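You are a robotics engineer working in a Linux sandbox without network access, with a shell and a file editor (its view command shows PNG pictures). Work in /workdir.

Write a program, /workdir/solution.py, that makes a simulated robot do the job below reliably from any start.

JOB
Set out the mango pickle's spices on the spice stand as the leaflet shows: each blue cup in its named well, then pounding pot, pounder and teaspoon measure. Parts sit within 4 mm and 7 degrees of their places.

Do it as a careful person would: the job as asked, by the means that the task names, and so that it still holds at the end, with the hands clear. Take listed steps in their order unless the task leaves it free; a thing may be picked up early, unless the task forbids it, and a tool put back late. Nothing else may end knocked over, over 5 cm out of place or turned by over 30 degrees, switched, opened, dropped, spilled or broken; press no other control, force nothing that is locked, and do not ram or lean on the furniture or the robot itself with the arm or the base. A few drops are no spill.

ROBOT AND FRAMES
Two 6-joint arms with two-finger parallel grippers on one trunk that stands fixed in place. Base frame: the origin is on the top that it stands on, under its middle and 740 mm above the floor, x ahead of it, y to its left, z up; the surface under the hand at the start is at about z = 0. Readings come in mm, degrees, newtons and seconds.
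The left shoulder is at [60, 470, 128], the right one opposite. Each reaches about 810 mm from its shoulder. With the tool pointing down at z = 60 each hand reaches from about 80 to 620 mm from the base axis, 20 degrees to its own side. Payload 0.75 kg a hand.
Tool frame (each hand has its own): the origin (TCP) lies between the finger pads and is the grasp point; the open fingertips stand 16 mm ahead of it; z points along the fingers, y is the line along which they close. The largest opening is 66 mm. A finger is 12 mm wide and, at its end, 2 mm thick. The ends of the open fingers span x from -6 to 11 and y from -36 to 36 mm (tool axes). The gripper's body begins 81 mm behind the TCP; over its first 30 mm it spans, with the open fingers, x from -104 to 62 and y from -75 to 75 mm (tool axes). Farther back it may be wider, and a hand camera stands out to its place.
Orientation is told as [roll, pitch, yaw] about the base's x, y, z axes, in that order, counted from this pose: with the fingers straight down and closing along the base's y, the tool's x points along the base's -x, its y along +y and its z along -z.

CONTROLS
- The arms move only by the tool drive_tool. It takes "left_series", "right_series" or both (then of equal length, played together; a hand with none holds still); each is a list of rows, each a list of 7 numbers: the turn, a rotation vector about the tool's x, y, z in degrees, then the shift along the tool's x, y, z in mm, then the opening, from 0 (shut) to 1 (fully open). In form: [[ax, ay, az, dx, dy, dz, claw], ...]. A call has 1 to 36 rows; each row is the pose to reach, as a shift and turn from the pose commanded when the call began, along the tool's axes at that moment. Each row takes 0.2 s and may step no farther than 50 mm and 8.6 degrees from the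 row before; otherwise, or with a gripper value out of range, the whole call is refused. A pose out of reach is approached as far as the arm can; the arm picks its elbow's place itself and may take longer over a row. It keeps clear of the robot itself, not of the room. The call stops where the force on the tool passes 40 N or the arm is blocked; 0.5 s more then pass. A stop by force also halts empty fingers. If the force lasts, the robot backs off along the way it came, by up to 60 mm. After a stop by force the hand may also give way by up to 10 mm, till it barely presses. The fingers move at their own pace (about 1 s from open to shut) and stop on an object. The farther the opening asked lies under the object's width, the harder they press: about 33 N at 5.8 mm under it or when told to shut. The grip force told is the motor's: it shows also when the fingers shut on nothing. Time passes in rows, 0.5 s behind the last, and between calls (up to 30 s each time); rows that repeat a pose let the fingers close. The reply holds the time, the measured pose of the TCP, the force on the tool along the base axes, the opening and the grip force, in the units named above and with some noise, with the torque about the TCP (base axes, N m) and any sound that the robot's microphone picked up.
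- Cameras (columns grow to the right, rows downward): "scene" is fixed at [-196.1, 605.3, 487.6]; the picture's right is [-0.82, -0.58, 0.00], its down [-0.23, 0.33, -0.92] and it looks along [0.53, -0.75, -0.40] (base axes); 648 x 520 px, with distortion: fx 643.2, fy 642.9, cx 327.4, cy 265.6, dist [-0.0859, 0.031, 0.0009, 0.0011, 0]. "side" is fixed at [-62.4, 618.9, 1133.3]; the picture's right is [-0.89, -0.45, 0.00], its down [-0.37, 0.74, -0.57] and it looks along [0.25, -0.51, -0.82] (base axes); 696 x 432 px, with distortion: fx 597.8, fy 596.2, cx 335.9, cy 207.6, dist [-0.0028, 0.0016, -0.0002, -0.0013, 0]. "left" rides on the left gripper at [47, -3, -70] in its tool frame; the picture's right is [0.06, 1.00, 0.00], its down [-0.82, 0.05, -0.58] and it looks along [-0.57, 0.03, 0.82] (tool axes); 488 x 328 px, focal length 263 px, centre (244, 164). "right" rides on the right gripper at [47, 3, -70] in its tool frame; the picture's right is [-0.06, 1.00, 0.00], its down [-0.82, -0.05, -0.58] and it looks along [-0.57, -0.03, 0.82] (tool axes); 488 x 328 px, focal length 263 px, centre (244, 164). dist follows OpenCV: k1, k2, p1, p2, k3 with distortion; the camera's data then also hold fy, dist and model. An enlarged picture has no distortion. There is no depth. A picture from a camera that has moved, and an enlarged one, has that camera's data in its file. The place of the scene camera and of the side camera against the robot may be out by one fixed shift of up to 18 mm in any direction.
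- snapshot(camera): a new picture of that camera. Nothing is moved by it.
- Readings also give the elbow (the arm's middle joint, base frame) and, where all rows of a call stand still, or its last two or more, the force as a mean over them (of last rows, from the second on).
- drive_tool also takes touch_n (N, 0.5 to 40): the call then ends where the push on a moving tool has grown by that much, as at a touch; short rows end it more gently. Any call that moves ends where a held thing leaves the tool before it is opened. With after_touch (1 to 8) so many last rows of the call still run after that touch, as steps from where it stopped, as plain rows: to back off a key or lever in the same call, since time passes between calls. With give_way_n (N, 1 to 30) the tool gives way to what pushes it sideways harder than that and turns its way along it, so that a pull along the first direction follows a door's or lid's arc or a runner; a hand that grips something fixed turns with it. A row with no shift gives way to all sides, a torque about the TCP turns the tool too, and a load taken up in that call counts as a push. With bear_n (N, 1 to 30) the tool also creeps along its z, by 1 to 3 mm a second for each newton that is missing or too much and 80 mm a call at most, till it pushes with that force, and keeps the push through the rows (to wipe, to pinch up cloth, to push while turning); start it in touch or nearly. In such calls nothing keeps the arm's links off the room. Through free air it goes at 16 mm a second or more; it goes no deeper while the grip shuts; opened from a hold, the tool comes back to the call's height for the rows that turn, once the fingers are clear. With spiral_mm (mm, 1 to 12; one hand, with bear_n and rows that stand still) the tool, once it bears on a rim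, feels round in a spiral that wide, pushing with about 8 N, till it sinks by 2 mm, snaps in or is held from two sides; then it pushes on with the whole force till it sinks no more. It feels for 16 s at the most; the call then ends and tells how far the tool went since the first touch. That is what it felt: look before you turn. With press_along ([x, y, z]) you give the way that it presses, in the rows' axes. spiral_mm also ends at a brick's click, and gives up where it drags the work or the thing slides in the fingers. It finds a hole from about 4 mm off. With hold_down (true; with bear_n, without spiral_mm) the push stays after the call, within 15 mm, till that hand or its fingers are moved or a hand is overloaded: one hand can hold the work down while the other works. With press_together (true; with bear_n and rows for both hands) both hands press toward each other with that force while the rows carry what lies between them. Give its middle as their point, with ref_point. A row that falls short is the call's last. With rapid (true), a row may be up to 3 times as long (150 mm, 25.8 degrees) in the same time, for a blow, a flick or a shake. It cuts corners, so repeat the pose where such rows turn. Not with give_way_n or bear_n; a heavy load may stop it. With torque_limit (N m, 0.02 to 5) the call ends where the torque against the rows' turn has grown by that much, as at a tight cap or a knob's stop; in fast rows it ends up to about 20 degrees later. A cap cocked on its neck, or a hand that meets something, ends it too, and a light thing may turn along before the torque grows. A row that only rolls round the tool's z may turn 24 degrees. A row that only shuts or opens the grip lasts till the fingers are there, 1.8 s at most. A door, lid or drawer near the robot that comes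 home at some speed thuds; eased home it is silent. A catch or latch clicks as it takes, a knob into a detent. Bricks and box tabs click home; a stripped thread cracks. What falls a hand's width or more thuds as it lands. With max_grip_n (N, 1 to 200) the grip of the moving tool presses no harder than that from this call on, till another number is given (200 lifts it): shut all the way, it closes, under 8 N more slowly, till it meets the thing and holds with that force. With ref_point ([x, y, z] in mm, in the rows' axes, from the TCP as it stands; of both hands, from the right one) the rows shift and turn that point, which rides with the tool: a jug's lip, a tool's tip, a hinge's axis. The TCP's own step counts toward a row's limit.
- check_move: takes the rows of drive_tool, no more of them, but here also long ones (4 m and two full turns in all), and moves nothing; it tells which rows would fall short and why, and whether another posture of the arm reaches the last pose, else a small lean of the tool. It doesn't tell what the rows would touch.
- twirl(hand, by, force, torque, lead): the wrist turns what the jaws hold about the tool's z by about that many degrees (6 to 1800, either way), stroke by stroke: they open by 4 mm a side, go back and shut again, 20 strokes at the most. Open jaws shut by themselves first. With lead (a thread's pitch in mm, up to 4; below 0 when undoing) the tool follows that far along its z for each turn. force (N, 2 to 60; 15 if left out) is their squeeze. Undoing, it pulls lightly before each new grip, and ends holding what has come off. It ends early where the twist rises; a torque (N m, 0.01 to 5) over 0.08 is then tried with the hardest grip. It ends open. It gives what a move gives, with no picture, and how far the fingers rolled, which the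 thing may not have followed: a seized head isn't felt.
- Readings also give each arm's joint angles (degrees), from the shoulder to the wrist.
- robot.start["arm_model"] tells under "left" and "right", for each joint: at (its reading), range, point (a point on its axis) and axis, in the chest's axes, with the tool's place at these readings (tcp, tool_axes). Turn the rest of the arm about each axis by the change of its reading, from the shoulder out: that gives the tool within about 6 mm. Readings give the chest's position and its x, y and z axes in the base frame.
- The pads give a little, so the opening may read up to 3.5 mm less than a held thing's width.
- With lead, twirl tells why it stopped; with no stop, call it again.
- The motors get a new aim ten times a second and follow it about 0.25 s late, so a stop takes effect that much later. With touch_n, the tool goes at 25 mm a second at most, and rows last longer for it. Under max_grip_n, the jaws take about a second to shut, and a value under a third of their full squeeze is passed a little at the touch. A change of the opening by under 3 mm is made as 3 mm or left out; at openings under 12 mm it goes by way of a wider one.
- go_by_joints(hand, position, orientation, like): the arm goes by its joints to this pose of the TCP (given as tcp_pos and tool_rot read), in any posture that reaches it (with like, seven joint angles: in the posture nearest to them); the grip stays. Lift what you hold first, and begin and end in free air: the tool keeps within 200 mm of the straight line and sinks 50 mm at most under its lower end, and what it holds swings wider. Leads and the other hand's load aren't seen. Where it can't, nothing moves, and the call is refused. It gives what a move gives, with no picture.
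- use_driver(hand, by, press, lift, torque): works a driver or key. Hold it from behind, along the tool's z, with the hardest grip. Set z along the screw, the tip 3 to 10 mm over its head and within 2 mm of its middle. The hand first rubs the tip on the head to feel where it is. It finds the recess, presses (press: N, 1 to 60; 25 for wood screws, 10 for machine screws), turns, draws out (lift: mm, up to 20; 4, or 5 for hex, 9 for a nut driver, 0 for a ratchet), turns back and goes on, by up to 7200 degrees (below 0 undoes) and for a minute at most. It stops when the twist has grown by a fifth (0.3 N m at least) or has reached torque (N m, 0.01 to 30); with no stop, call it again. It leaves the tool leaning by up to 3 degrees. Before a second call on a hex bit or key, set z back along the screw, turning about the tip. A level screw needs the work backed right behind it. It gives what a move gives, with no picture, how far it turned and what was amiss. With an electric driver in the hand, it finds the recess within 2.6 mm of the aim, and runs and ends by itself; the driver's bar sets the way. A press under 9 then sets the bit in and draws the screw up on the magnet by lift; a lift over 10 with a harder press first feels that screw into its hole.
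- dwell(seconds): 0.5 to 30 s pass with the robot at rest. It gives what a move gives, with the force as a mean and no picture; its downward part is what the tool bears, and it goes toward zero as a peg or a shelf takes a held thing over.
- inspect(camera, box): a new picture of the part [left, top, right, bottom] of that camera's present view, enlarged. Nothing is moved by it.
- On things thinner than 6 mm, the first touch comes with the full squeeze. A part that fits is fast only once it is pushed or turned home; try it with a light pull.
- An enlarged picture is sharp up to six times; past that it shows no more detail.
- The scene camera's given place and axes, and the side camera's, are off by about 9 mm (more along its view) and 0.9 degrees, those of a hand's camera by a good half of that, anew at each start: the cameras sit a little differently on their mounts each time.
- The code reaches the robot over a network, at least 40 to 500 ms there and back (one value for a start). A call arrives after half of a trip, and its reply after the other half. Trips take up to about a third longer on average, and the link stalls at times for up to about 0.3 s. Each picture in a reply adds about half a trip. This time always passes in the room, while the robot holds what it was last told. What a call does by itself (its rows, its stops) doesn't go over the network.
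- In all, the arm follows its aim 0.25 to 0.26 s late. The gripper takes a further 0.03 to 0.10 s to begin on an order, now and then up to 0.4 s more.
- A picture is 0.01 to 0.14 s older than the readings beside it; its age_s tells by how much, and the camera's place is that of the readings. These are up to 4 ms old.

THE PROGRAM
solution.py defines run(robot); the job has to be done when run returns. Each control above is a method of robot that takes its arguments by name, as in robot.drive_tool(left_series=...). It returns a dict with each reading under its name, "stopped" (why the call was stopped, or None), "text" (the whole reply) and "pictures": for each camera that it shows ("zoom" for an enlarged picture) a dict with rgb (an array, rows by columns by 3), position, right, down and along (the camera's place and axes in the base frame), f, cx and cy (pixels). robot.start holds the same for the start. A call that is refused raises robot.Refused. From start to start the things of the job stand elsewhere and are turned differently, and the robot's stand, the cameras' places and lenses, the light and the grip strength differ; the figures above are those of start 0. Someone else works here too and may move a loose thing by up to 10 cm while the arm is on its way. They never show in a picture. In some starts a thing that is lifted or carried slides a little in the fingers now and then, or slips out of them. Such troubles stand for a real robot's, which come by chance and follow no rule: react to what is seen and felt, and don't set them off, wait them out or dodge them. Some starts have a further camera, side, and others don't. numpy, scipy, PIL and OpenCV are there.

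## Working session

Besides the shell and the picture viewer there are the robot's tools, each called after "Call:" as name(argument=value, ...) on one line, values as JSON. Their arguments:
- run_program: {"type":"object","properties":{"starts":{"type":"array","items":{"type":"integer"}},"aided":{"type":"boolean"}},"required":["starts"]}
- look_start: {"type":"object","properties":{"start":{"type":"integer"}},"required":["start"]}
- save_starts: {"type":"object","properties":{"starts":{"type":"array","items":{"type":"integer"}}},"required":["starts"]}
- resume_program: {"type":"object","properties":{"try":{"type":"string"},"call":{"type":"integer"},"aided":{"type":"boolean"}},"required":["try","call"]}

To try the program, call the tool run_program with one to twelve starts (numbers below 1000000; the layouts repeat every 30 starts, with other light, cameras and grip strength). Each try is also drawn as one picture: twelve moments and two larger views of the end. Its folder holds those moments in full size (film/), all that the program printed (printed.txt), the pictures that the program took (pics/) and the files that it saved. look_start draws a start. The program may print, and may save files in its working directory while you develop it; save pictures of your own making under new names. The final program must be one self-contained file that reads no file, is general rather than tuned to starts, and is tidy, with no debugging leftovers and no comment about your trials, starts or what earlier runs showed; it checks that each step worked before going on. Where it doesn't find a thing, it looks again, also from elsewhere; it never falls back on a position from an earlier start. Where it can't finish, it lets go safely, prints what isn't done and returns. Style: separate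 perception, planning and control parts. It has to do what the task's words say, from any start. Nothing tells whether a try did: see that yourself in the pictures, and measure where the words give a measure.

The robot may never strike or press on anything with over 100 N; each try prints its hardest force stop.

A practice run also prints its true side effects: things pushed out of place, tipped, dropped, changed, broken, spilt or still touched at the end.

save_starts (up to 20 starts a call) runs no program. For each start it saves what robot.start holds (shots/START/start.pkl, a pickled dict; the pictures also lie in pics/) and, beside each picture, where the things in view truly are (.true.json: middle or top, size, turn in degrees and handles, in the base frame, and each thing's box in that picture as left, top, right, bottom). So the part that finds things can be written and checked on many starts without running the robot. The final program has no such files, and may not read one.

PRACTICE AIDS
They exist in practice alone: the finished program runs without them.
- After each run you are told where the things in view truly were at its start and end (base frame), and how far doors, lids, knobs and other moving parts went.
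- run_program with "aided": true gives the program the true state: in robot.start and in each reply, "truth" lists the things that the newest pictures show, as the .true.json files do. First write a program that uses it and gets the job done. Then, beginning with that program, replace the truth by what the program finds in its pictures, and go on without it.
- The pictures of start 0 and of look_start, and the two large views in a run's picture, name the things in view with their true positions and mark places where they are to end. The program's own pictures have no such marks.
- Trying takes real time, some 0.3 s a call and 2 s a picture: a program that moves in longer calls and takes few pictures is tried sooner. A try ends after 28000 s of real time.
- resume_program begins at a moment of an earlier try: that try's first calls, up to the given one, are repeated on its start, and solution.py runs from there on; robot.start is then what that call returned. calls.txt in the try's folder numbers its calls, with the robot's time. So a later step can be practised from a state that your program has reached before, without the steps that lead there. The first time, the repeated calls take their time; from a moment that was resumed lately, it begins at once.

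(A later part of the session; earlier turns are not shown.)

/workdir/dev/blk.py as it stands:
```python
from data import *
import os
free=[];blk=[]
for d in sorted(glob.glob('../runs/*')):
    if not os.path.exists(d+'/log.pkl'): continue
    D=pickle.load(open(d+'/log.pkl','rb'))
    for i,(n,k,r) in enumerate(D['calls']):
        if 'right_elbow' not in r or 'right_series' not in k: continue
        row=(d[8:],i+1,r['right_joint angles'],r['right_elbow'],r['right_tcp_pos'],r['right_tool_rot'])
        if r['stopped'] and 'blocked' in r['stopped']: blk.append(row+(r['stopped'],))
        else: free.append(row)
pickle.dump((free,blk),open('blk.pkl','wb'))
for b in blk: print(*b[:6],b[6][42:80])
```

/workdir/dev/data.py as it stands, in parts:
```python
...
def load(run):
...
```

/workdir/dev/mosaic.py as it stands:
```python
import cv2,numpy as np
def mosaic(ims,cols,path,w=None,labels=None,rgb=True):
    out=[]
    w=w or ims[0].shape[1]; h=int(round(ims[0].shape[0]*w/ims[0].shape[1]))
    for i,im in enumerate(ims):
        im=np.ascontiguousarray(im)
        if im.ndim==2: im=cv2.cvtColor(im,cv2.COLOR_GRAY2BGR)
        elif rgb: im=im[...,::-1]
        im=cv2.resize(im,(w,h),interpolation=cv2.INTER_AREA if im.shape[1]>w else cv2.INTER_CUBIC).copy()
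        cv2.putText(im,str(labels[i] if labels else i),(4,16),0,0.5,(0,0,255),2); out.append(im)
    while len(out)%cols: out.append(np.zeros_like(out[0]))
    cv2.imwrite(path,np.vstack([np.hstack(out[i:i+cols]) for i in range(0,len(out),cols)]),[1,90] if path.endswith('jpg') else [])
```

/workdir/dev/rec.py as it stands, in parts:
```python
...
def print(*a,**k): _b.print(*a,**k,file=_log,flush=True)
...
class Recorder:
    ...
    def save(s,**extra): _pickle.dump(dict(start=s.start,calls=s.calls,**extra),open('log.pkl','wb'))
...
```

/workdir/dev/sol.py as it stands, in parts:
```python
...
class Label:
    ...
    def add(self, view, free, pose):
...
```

View /workdir/view/b.jpg

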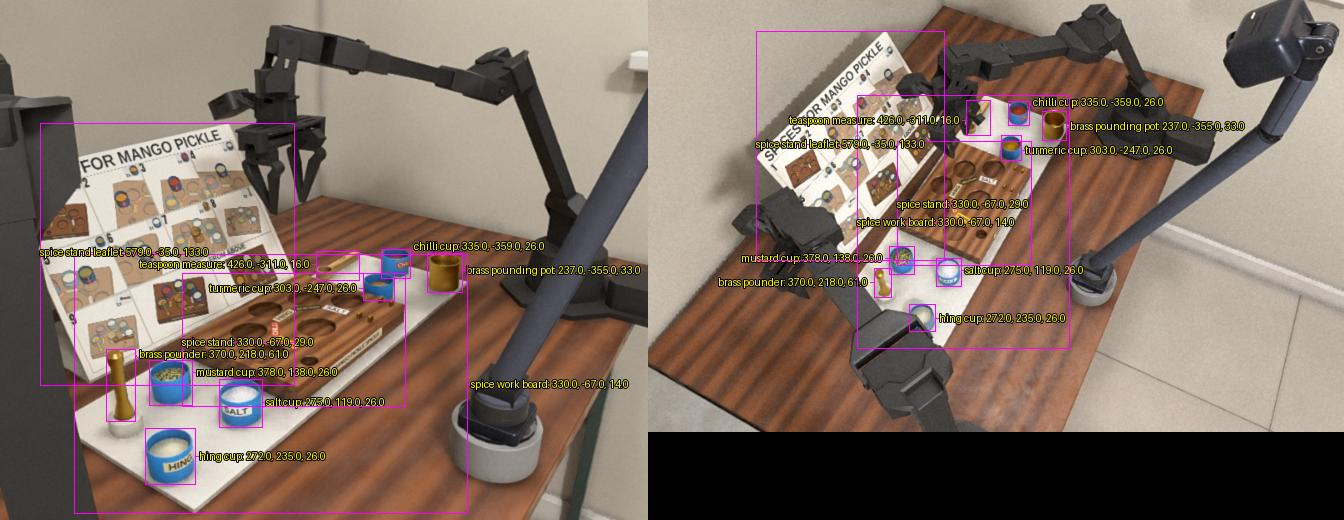

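```bash
cd /workdir/dev; sed -i "s/enumerate(D\['calls'\])/enumerate(D.get('calls',[]) if isinstance(D,dict) else [])/" blk.py; python blk.py > /tmp/b.txt; awk '{k=$1; c[k]++; if(c[k]<=4) print}' /tmp/b.txt; python - <<'E'
import pickle,numpy as np
free,blk=pickle.load(open('/workdir/dev/blk.pkl','rb'))
print(len(free),len(blk))
seen=set()
for f in sorted(free,key=lambda f:f[3][1]):
    if f[0] not in seen and len(seen)<16: print(*f); seen.add(f[0])
E
```

```text
019_start307 118 [32.3, -38.7, 0.0, 130.4, 1.0, 70.8, 1.1] [-59.0, -545.1, 399.2] [243.5, -350.3, 199.9] [1.4, -17.5, 30.7]  blocked (upper arm on something outsi
019_start318 76 [27.3, -37.3, 0.0, 138.8, 3.6, 73.6, -25.6] [-59.0, -531.9, 402.9] [211.5, -378.1, 144.4] [1.1, -6.0, 51.9]  blocked (upper arm on something outsi
019_start319 32 [24.4, -36.6, 0.0, 128.7, 21.5, 95.6, -109.6] [-60.1, -524.0, 404.0] [159.4, -344.8, 209.4] [-0.2, -22.8, 134.6] s blocked (upper arm on something outs
019_start319 35 [23.1, -36.6, 0.0, 128.0, 19.6, 98.3, -116.3] [-61.1, -521.0, 404.2] [158.1, -356.1, 211.5] [-0.2, -21.9, 140.6]  blocked (upper arm on something outsi
019_start319 86 [24.5, -36.6, 0.0, 139.2, 2.1, 84.4, -4.8] [-59.0, -523.9, 404.1] [182.2, -406.7, 140.8] [2.6, 6.8, 29.0]  blocked (upper arm on something outsi
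019_start319 93 [26.1, -36.8, 0.0, 139.3, 3.6, 83.6, 2.8] [-58.1, -528.0, 403.9] [180.1, -397.4, 140.6] [3.2, 6.3, 22.8]  blocked (upper arm on something outsi
5563 18
019_start307 117 [36.4, -36.2, 0.0, 127.1, -6.9, 69.6, 27.3] [-43.9, -546.0, 405.1] [264.5, -347.6, 213.2] [2.7, -20.4, 9.8]
019_start319 31 [64.3, -26.8, 0.0, 121.4, -0.1, 65.6, 5.0] [24.0, -543.9, 423.0] [183.8, -213.5, 210.7] [1.7, -19.7, 59.0]
019_start318 77 [27.3, -37.3, 0.0, 138.8, 3.6, 73.6, -25.5] [-59.0, -531.9, 402.9] [211.7, -378.2, 144.4] [1.1, -6.0, 51.8]
019_start324 41 [27.9, -25.2, 0.0, 145.5, 23.4, 70.9, 49.3] [-4.8, -505.2, 425.1] [161.3, -331.6, 91.0] [3.7, 23.6, -30.6]
015_start25 335 [29.1, -22.4, 0.0, 130.1, 13.4, 64.8, -69.7] [8.1, -499.1, 427.9] [261.7, -309.7, 143.8] [-2.1, -14.4, 94.1]
015_start8 65 [48.7, -18.5, 0.0, 138.7, 12.7, 78.3, 31.9] [34.1, -499.1, 431.1] [133.1, -321.6, 95.2] [-0.5, 21.9, 12.0]
013_start8 61 [48.4, -18.5, 0.0, 139.0, 13.0, 78.2, 31.9] [34.0, -498.9, 431.1] [132.1, -322.3, 94.4] [-0.5, 22.2, 11.6]
011_start109 21 [11.7, -38.4, 0.0, 125.2, 18.8, 106.1, -126.3] [-77.2, -498.0, 400.0] [159.9, -386.4, 232.4] [-1.3, -22.5, 141.3]
014_start8 43 [18.4, -28.2, 0.0, 152.7, 16.3, 41.7, -44.0] [-25.1, -498.0, 421.0] [246.0, -368.9, 61.0] [1.1, -18.3, 51.3]
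007_start0 43 [9.9, -40.8, 0.0, 148.6, 16.7, 62.2, -55.0] [-88.9, -496.0, 394.0] [220.7, -390.6, 112.9] [1.8, -18.3, 58.0]
012_start5 52 [16.0, -28.3, 0.0, 130.3, 20.5, 85.7, -114.7] [-26.0, -495.0, 419.9] [213.0, -353.2, 172.6] [-1.0, -21.8, 127.9]
018_start4 99 [28.1, -21.4, 0.0, 145.8, 27.1, 60.7, 78.5] [13.0, -494.9, 428.9] [186.9, -312.4, 76.3] [-3.6, 23.2, -65.8]
019_start329 135 [127.2, -16.8, 0.0, 115.0, -12.9, 98.2, 148.2] [77.9, -494.0, 431.9] [-32.3, -274.7, 202.8] [2.5, -20.8, -21.5]
018_start9 59 [28.1, -20.6, 0.0, 138.2, 6.5, 71.5, 26.4] [15.8, -493.0, 429.9] [213.1, -364.0, 94.7] [1.1, 10.8, -0.8]
018_start6 33 [32.5, -18.8, 0.0, 139.0, 20.3, 58.2, -88.0] [25.9, -492.0, 431.0] [222.6, -296.6, 90.0] [0.6, -17.5, 109.8]
013_start3 92 [30.3, -18.9, 0.0, 143.8, 23.3, 63.1, -111.6] [24.9, -490.9, 431.0] [184.4, -315.4, 73.3] [2.4, -21.4, 129.3]
```

```bash
cd /workdir/dev; ls ../shots | tr '\n' ' '; python - <<'E'
from PIL import Image
import glob
fs=[f'../runs/{r}/pics/000_scene.png' for r in ['019_start319','019_start318','019_start307','019_start324','019_start329','019_start315']]
import os
print([os.path.exists(f) for f in fs], os.listdir('../runs/019_start319/pics')[:6])
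ims=[Image.open('../runs/019_start319/film/08_190s.png')]+[Image.open(f) for f in fs[:5] if os.path.exists(f)]
print([i.size for i in ims])
im=Image.new('RGB',(1800,960))
for k,i in enumerate(ims): im.paste(i.resize((600,480)),(600*(k%3),480*(k//3)))
im.save('../view/b.jpg')
E
```

```text
0 1 10 11 12 13 14 15 16 17 18 19 2 20 21 22 23 24 25 26 27 28 29 3 4 5 6 7 8 9 [True, True, True, True, True, True] ['136_right.png', '032_left.json', '104_right.json', '112_right.json', '170_right.json', '015_right.json']
[(640, 400), (648, 520), (648, 520), (648, 520), (648, 520), (648, 520)]
```

View /workdir/view/b.jpg

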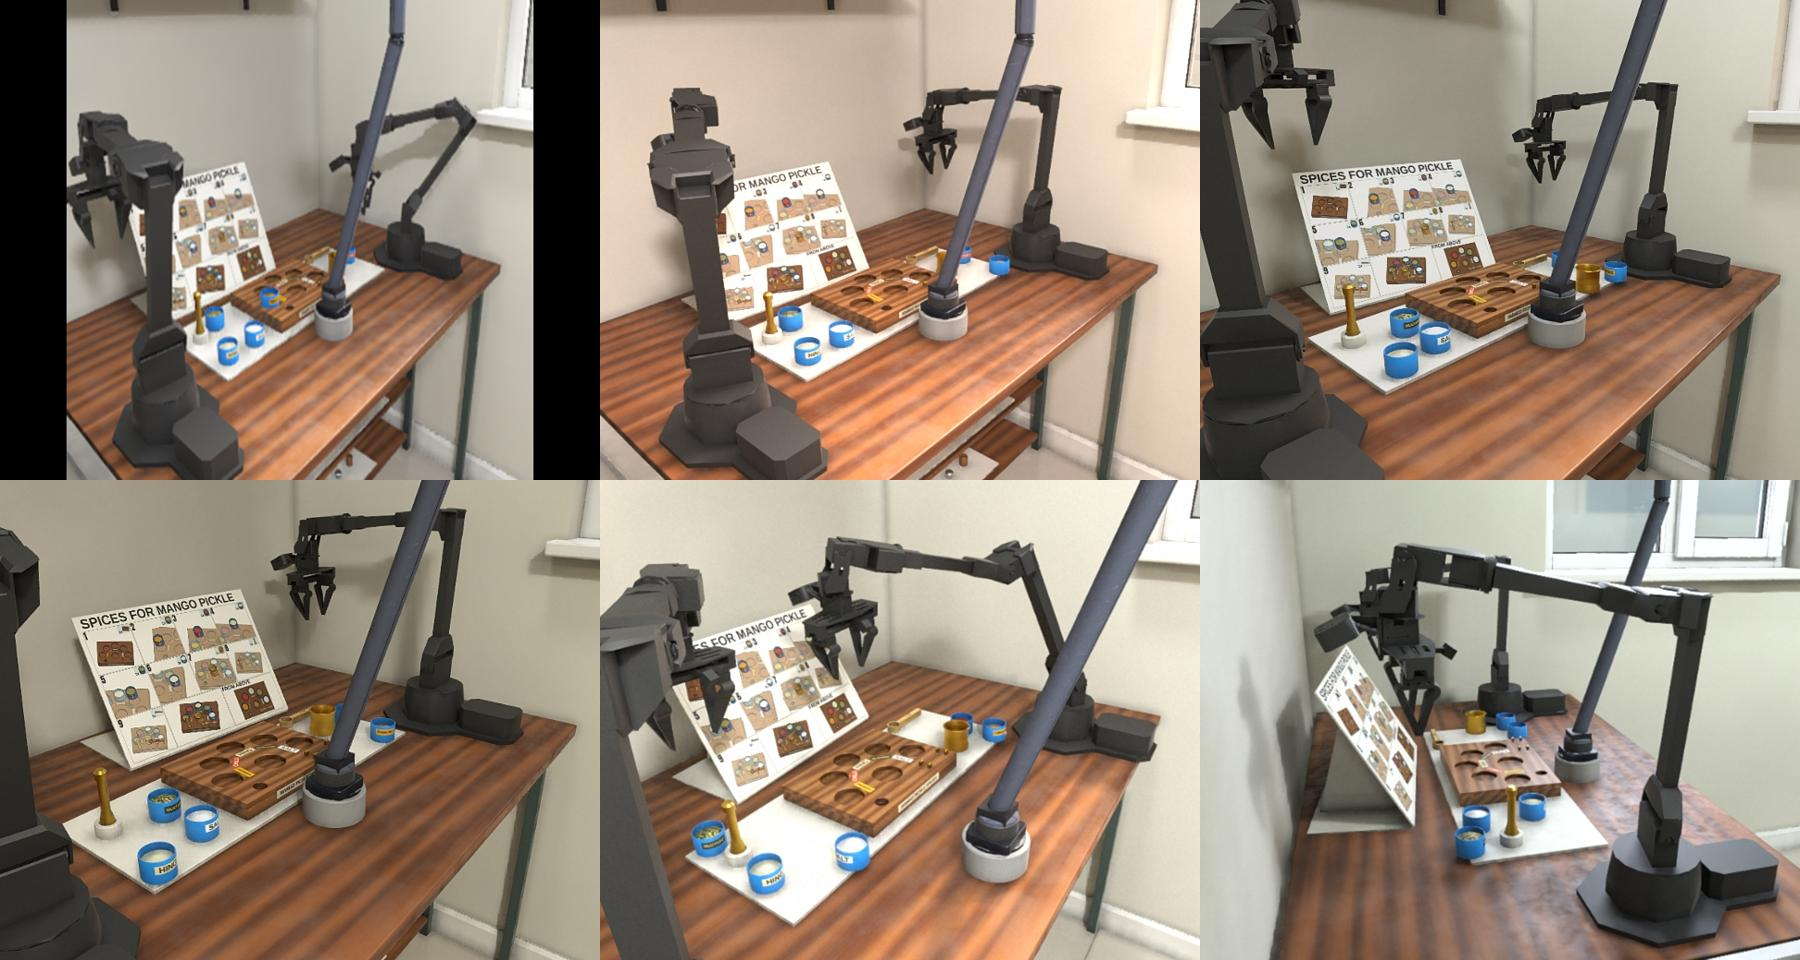

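```bash
cd /workdir/dev; tail -24 ../runs/019_start324/calls.txt | head -8 | cut -c1-300; python - <<'E'
from data import *
D=pickle.load(open('../runs/019_start324/log.pkl','rb'))
for i in range(44,56):
    n,k,r=D['calls'][i]; print(i+1,n,r.get('right_joint angles'),r.get('right_tcp_pos'),r.get('right_tool_rot'),r['stopped'], np.round(k['right_series'][0],1) if 'right_series' in k else '', r['text'][:0])
print(D['calls'][49][2]['text'])
E
sed -n '/== hing/,$p' ../runs/019_start315/log.txt | head -12 | cut -c1-150; grep -n read_label ../runs/019_start315/log.txt | sed -n '6,7p'
```

```text
40 103.4 s snapshot
41 107.9 s drive_tool
42 108.4 s snapshot
43 113.0 s drive_tool
44 116.6 s drive_tool
45 117.0 s snapshot
46 122.7 s drive_tool
47 127.0 s drive_tool
45 snapshot None None None None  
46 drive_tool [24.6, -24.4, 0.0, 121.5, -4.5, 65.9, 27.9] [326.4, -363.9, 198.0] [4.0, -17.1, -2.7] None [ 0.6 -0.2  3.  -1.8 -9.   2.7  1. ] 
47 drive_tool [65.2, -10.3, 0.0, 108.6, -2.2, 100.0, 153.7] [167.1, -256.2, 200.9] [-6.3, -17.4, -87.6] None [2.1 0.3 5.5 2.4 4.7 0.4 1. ] 
48 snapshot None None None None  
49 drive_tool [40.2, -18.4, 0.0, 127.4, 3.1, 51.7, 2.5] [292.5, -262.4, 145.4] [3.9, -19.1, 35.5] None [-0.8 -0.  -2.9 -6.1  7.2  4.5  1. ] 
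50 drive_tool [17.8, -24.2, 0.0, 142.8, 20.9, 75.5, -139.2] [183.5, -357.7, 100.2] [-4.3, -23.6, 150.1] None [-2.  -0.2 -5.5  2.6  1.7  1.3  1. ] 
51 snapshot None None None None  
52 drive_tool [19.7, -24.9, 0.0, 143.8, 4.4, 63.1, -32.1] [228.5, -395.3, 80.9] [4.3, -0.3, 49.7] None [ 1.4  1.   2.9  2.9 -6.6 -3.   1. ] 
53 drive_tool [20.6, -23.8, 0.0, 145.6, 11.4, 71.1, 20.8] [183.5, -383.8, 76.9] [4.5, 15.8, -4.5] None [-0.3  1.2  5.7  4.3  1.5  0.9  1. ] 
54 drive_tool [20.7, -23.8, 0.0, 145.7, 11.4, 71.1, 20.8] [183.0, -383.8, 76.6] [4.5, 15.9, -4.5] None [0. 0. 0. 0. 0. 0. 1.] 
55 drive_tool [20.7, -23.8, 0.0, 145.8, 11.4, 71.1, 20.9] [182.5, -384.0, 76.4] [4.4, 16.0, -4.6] None [0. 0. 0. 0. 0. 0. 1.] 
56 drive_tool [20.7, -23.7, 0.0, 145.8, 11.4, 71.1, 20.9] [182.1, -384.0, 76.2] [4.4, 16.1, -4.6] None [0. 0. 0. 0. 0. 0. 1.] 
t: 139.0
left_tcp_pos: [325.1, 427.4, 249.9]
left_tool_rot: [-3.3, 0.4, -1.0]
left_wrist_force: [0.2, 0.2, -0.3]
left_moment: [-0.04, 0.01, 0.03]
left_gripper_width: 66.1
left_grasp_force: 0.0
left_joint angles: [6.7, -17.1, 0.0, 103.8, 3.3, 93.3, 5.9]
left_elbow: [29.0, 474.0, 431.9]
right_tcp_pos: [183.5, -357.7, 100.2]
right_tool_rot: [-4.3, -23.6, 150.1]
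right_wrist_force: [1.2, 0.2, -0.7]
right_moment: [-0.01, -0.04, -0.1]
right_gripper_width: 66.1
right_grasp_force: 0.1
right_joint angles: [17.8, -24.2, 0.0, 142.8, 20.9, 75.5, -139.2]
right_elbow: [-5.0, -490.9, 425.9]
right joints allow a turn about the tool's z of: [310.0, -30.0]
chest position: [0.0, -0.1, 128.1]
chest axes: [[1.0, 0.0, 0.0], [0.0, 1.0, 0.0], [0.0, 0.0, 1.0]]
== hing
 38 c109 l read_label reg 0/0.00 n8 w66.0 - [-129.1 291.5 5.0] yaw -180.0 lean 0.0 lab 120.5
 39 c111 l read_label reg 0/0.00 n8 w66.0 - [-129.1 291.5 5.0] yaw -180.0 lean 0.0 lab 120.5
 40 c113 l read_label reg 0/0.00 n8 w66.0 - [-129.1 291.5 5.0] yaw -180.0 lean 0.0 lab 120.5
 41 c115 l read_label reg 0/0.00 n8 w66.0 - [-129.1 291.5 5.0] yaw -180.0 lean 0.0 lab 120.5
 42 c117 l read_label reg 24/0.92 n8 w66.0 - [-129.1 291.5 5.0] yaw -180.0 lean 0.0 lab 120.5
 43 c120 l read_label reg 0/0.00 n8 w66.0 - [-129.1 291.5 5.0] yaw -180.0 lean 0.0 lab 120.5
 44 c123 l read_label reg 0/0.00 n8 w66.0 - [-129.1 291.5 5.0] yaw -180.0 lean 0.0 lab 120.5
hing: its label was not made out
 45 c128 l read_label reg 0/0.00 n8 w66.0 - [-129.1 291.5 5.0] yaw -180.0 lean 0.0 lab 180.0
 46 c130 l read_label reg 0/0.00 n8 w66.0 - [-129.1 291.5 5.0] yaw -180.0 lean 0.0 lab 180.0
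 47 c132 l read_label reg 0/0.00 n8 w66.0 - [-129.1 291.5 5.0] yaw -180.0 lean 0.0 lab 180.0
50: 40 c113 l read_label reg 0/0.00 n8 w66.0 - [-129.1 291.5 5.0] yaw -180.0 lean 0.0 lab 120.5
51: 41 c115 l read_label reg 0/0.00 n8 w66.0 - [-129.1 291.5 5.0] yaw -180.0 lean 0.0 lab 120.5
```

```bash
cd /workdir/dev; python show.py 019_start315 38,39,40,41,42,43 610; python - <<'E'
from data import *
import json
for s in (15,):
    for f in glob.glob(f'../shots/{s}/pics/*scene.true.json')+glob.glob(f'../shots/{s}/*scene.true.json'):
        for t in json.load(open(f)) if isinstance(json.load(open(f)),list) else json.load(open(f))['things']:
            if 'hing' in t['name']: print(t)
D=pickle.load(open('../runs/019_start324/log.pkl','rb'))
for i in (51,52,53):
    n,k,r=D['calls'][i]; print(np.round(k['right_series'],1)[[0,1,2,-3,-2,-1]],len(k['right_series'])); print([l for l in r['text'].splitlines() if not re.match('left|right_|chest|t:',l)] if (re:=__import__('re')) else 0)
E
```

```text
{'name': 'hing cup', 'centre': [54.0, 273.0, 25.0], 'size': [50.0, 50.0, 36.0], 'yaw': 56.0, 'tilt': 21, 'foot_top_z': [-5.0, 54.0], 'box': [309, 308, 322, 322]}
[[  1.4   1.    2.9   2.9  -6.6  -3.    1. ]
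 [  3.5   2.6   7.8   7.7 -15.   -6.1   1. ]
 [  5.2   3.8  13.2  12.6 -19.9  -7.2   1. ]
 [ 15.2  16.   86.9  61.6  -0.8 -10.2   1. ]
 [ 14.5  16.5  92.9  61.9   4.2  -7.4   1. ]
 [ 14.4  16.8  98.7  60.9   8.5  -6.3   1. ]] 18
["right joints allow a turn about the tool's z of: [200.0, -140.0]"]
[[ -0.3   1.2   5.7   4.3   1.5   0.9   1. ]
 [ -0.6   2.5  11.3   8.5   3.7   1.9   1. ]
 [ -1.3   3.6  17.1  12.    7.2   2.8   1. ]
 [-15.8  14.   82.3   1.1  70.   12.1   1. ]
 [-16.4  14.1  84.1  -1.   71.6  12.3   1. ]
 [-16.4  14.1  84.1  -1.   71.6  12.3   1. ]] 17
["right hand out of reach, approached as far as the arm can: row 11 (row 11: the arm would meet the robot's body; short by 8.0 mm and 7.0 degrees)", "right joints allow a turn about the tool's z of: [0.0, -80.0]"]
[[0. 0. 0. 0. 0. 0. 1.]
 [0. 0. 0. 0. 0. 0. 1.]
 [0. 0. 0. 0. 0. 0. 1.]
 [0. 0. 0. 0. 0. 0. 1.]
 [0. 0. 0. 0. 0. 0. 1.]
 [0. 0. 0. 0. 0. 0. 1.]] 6
["right joints allow a turn about the tool's z of: [0.0, -80.0]"]
```

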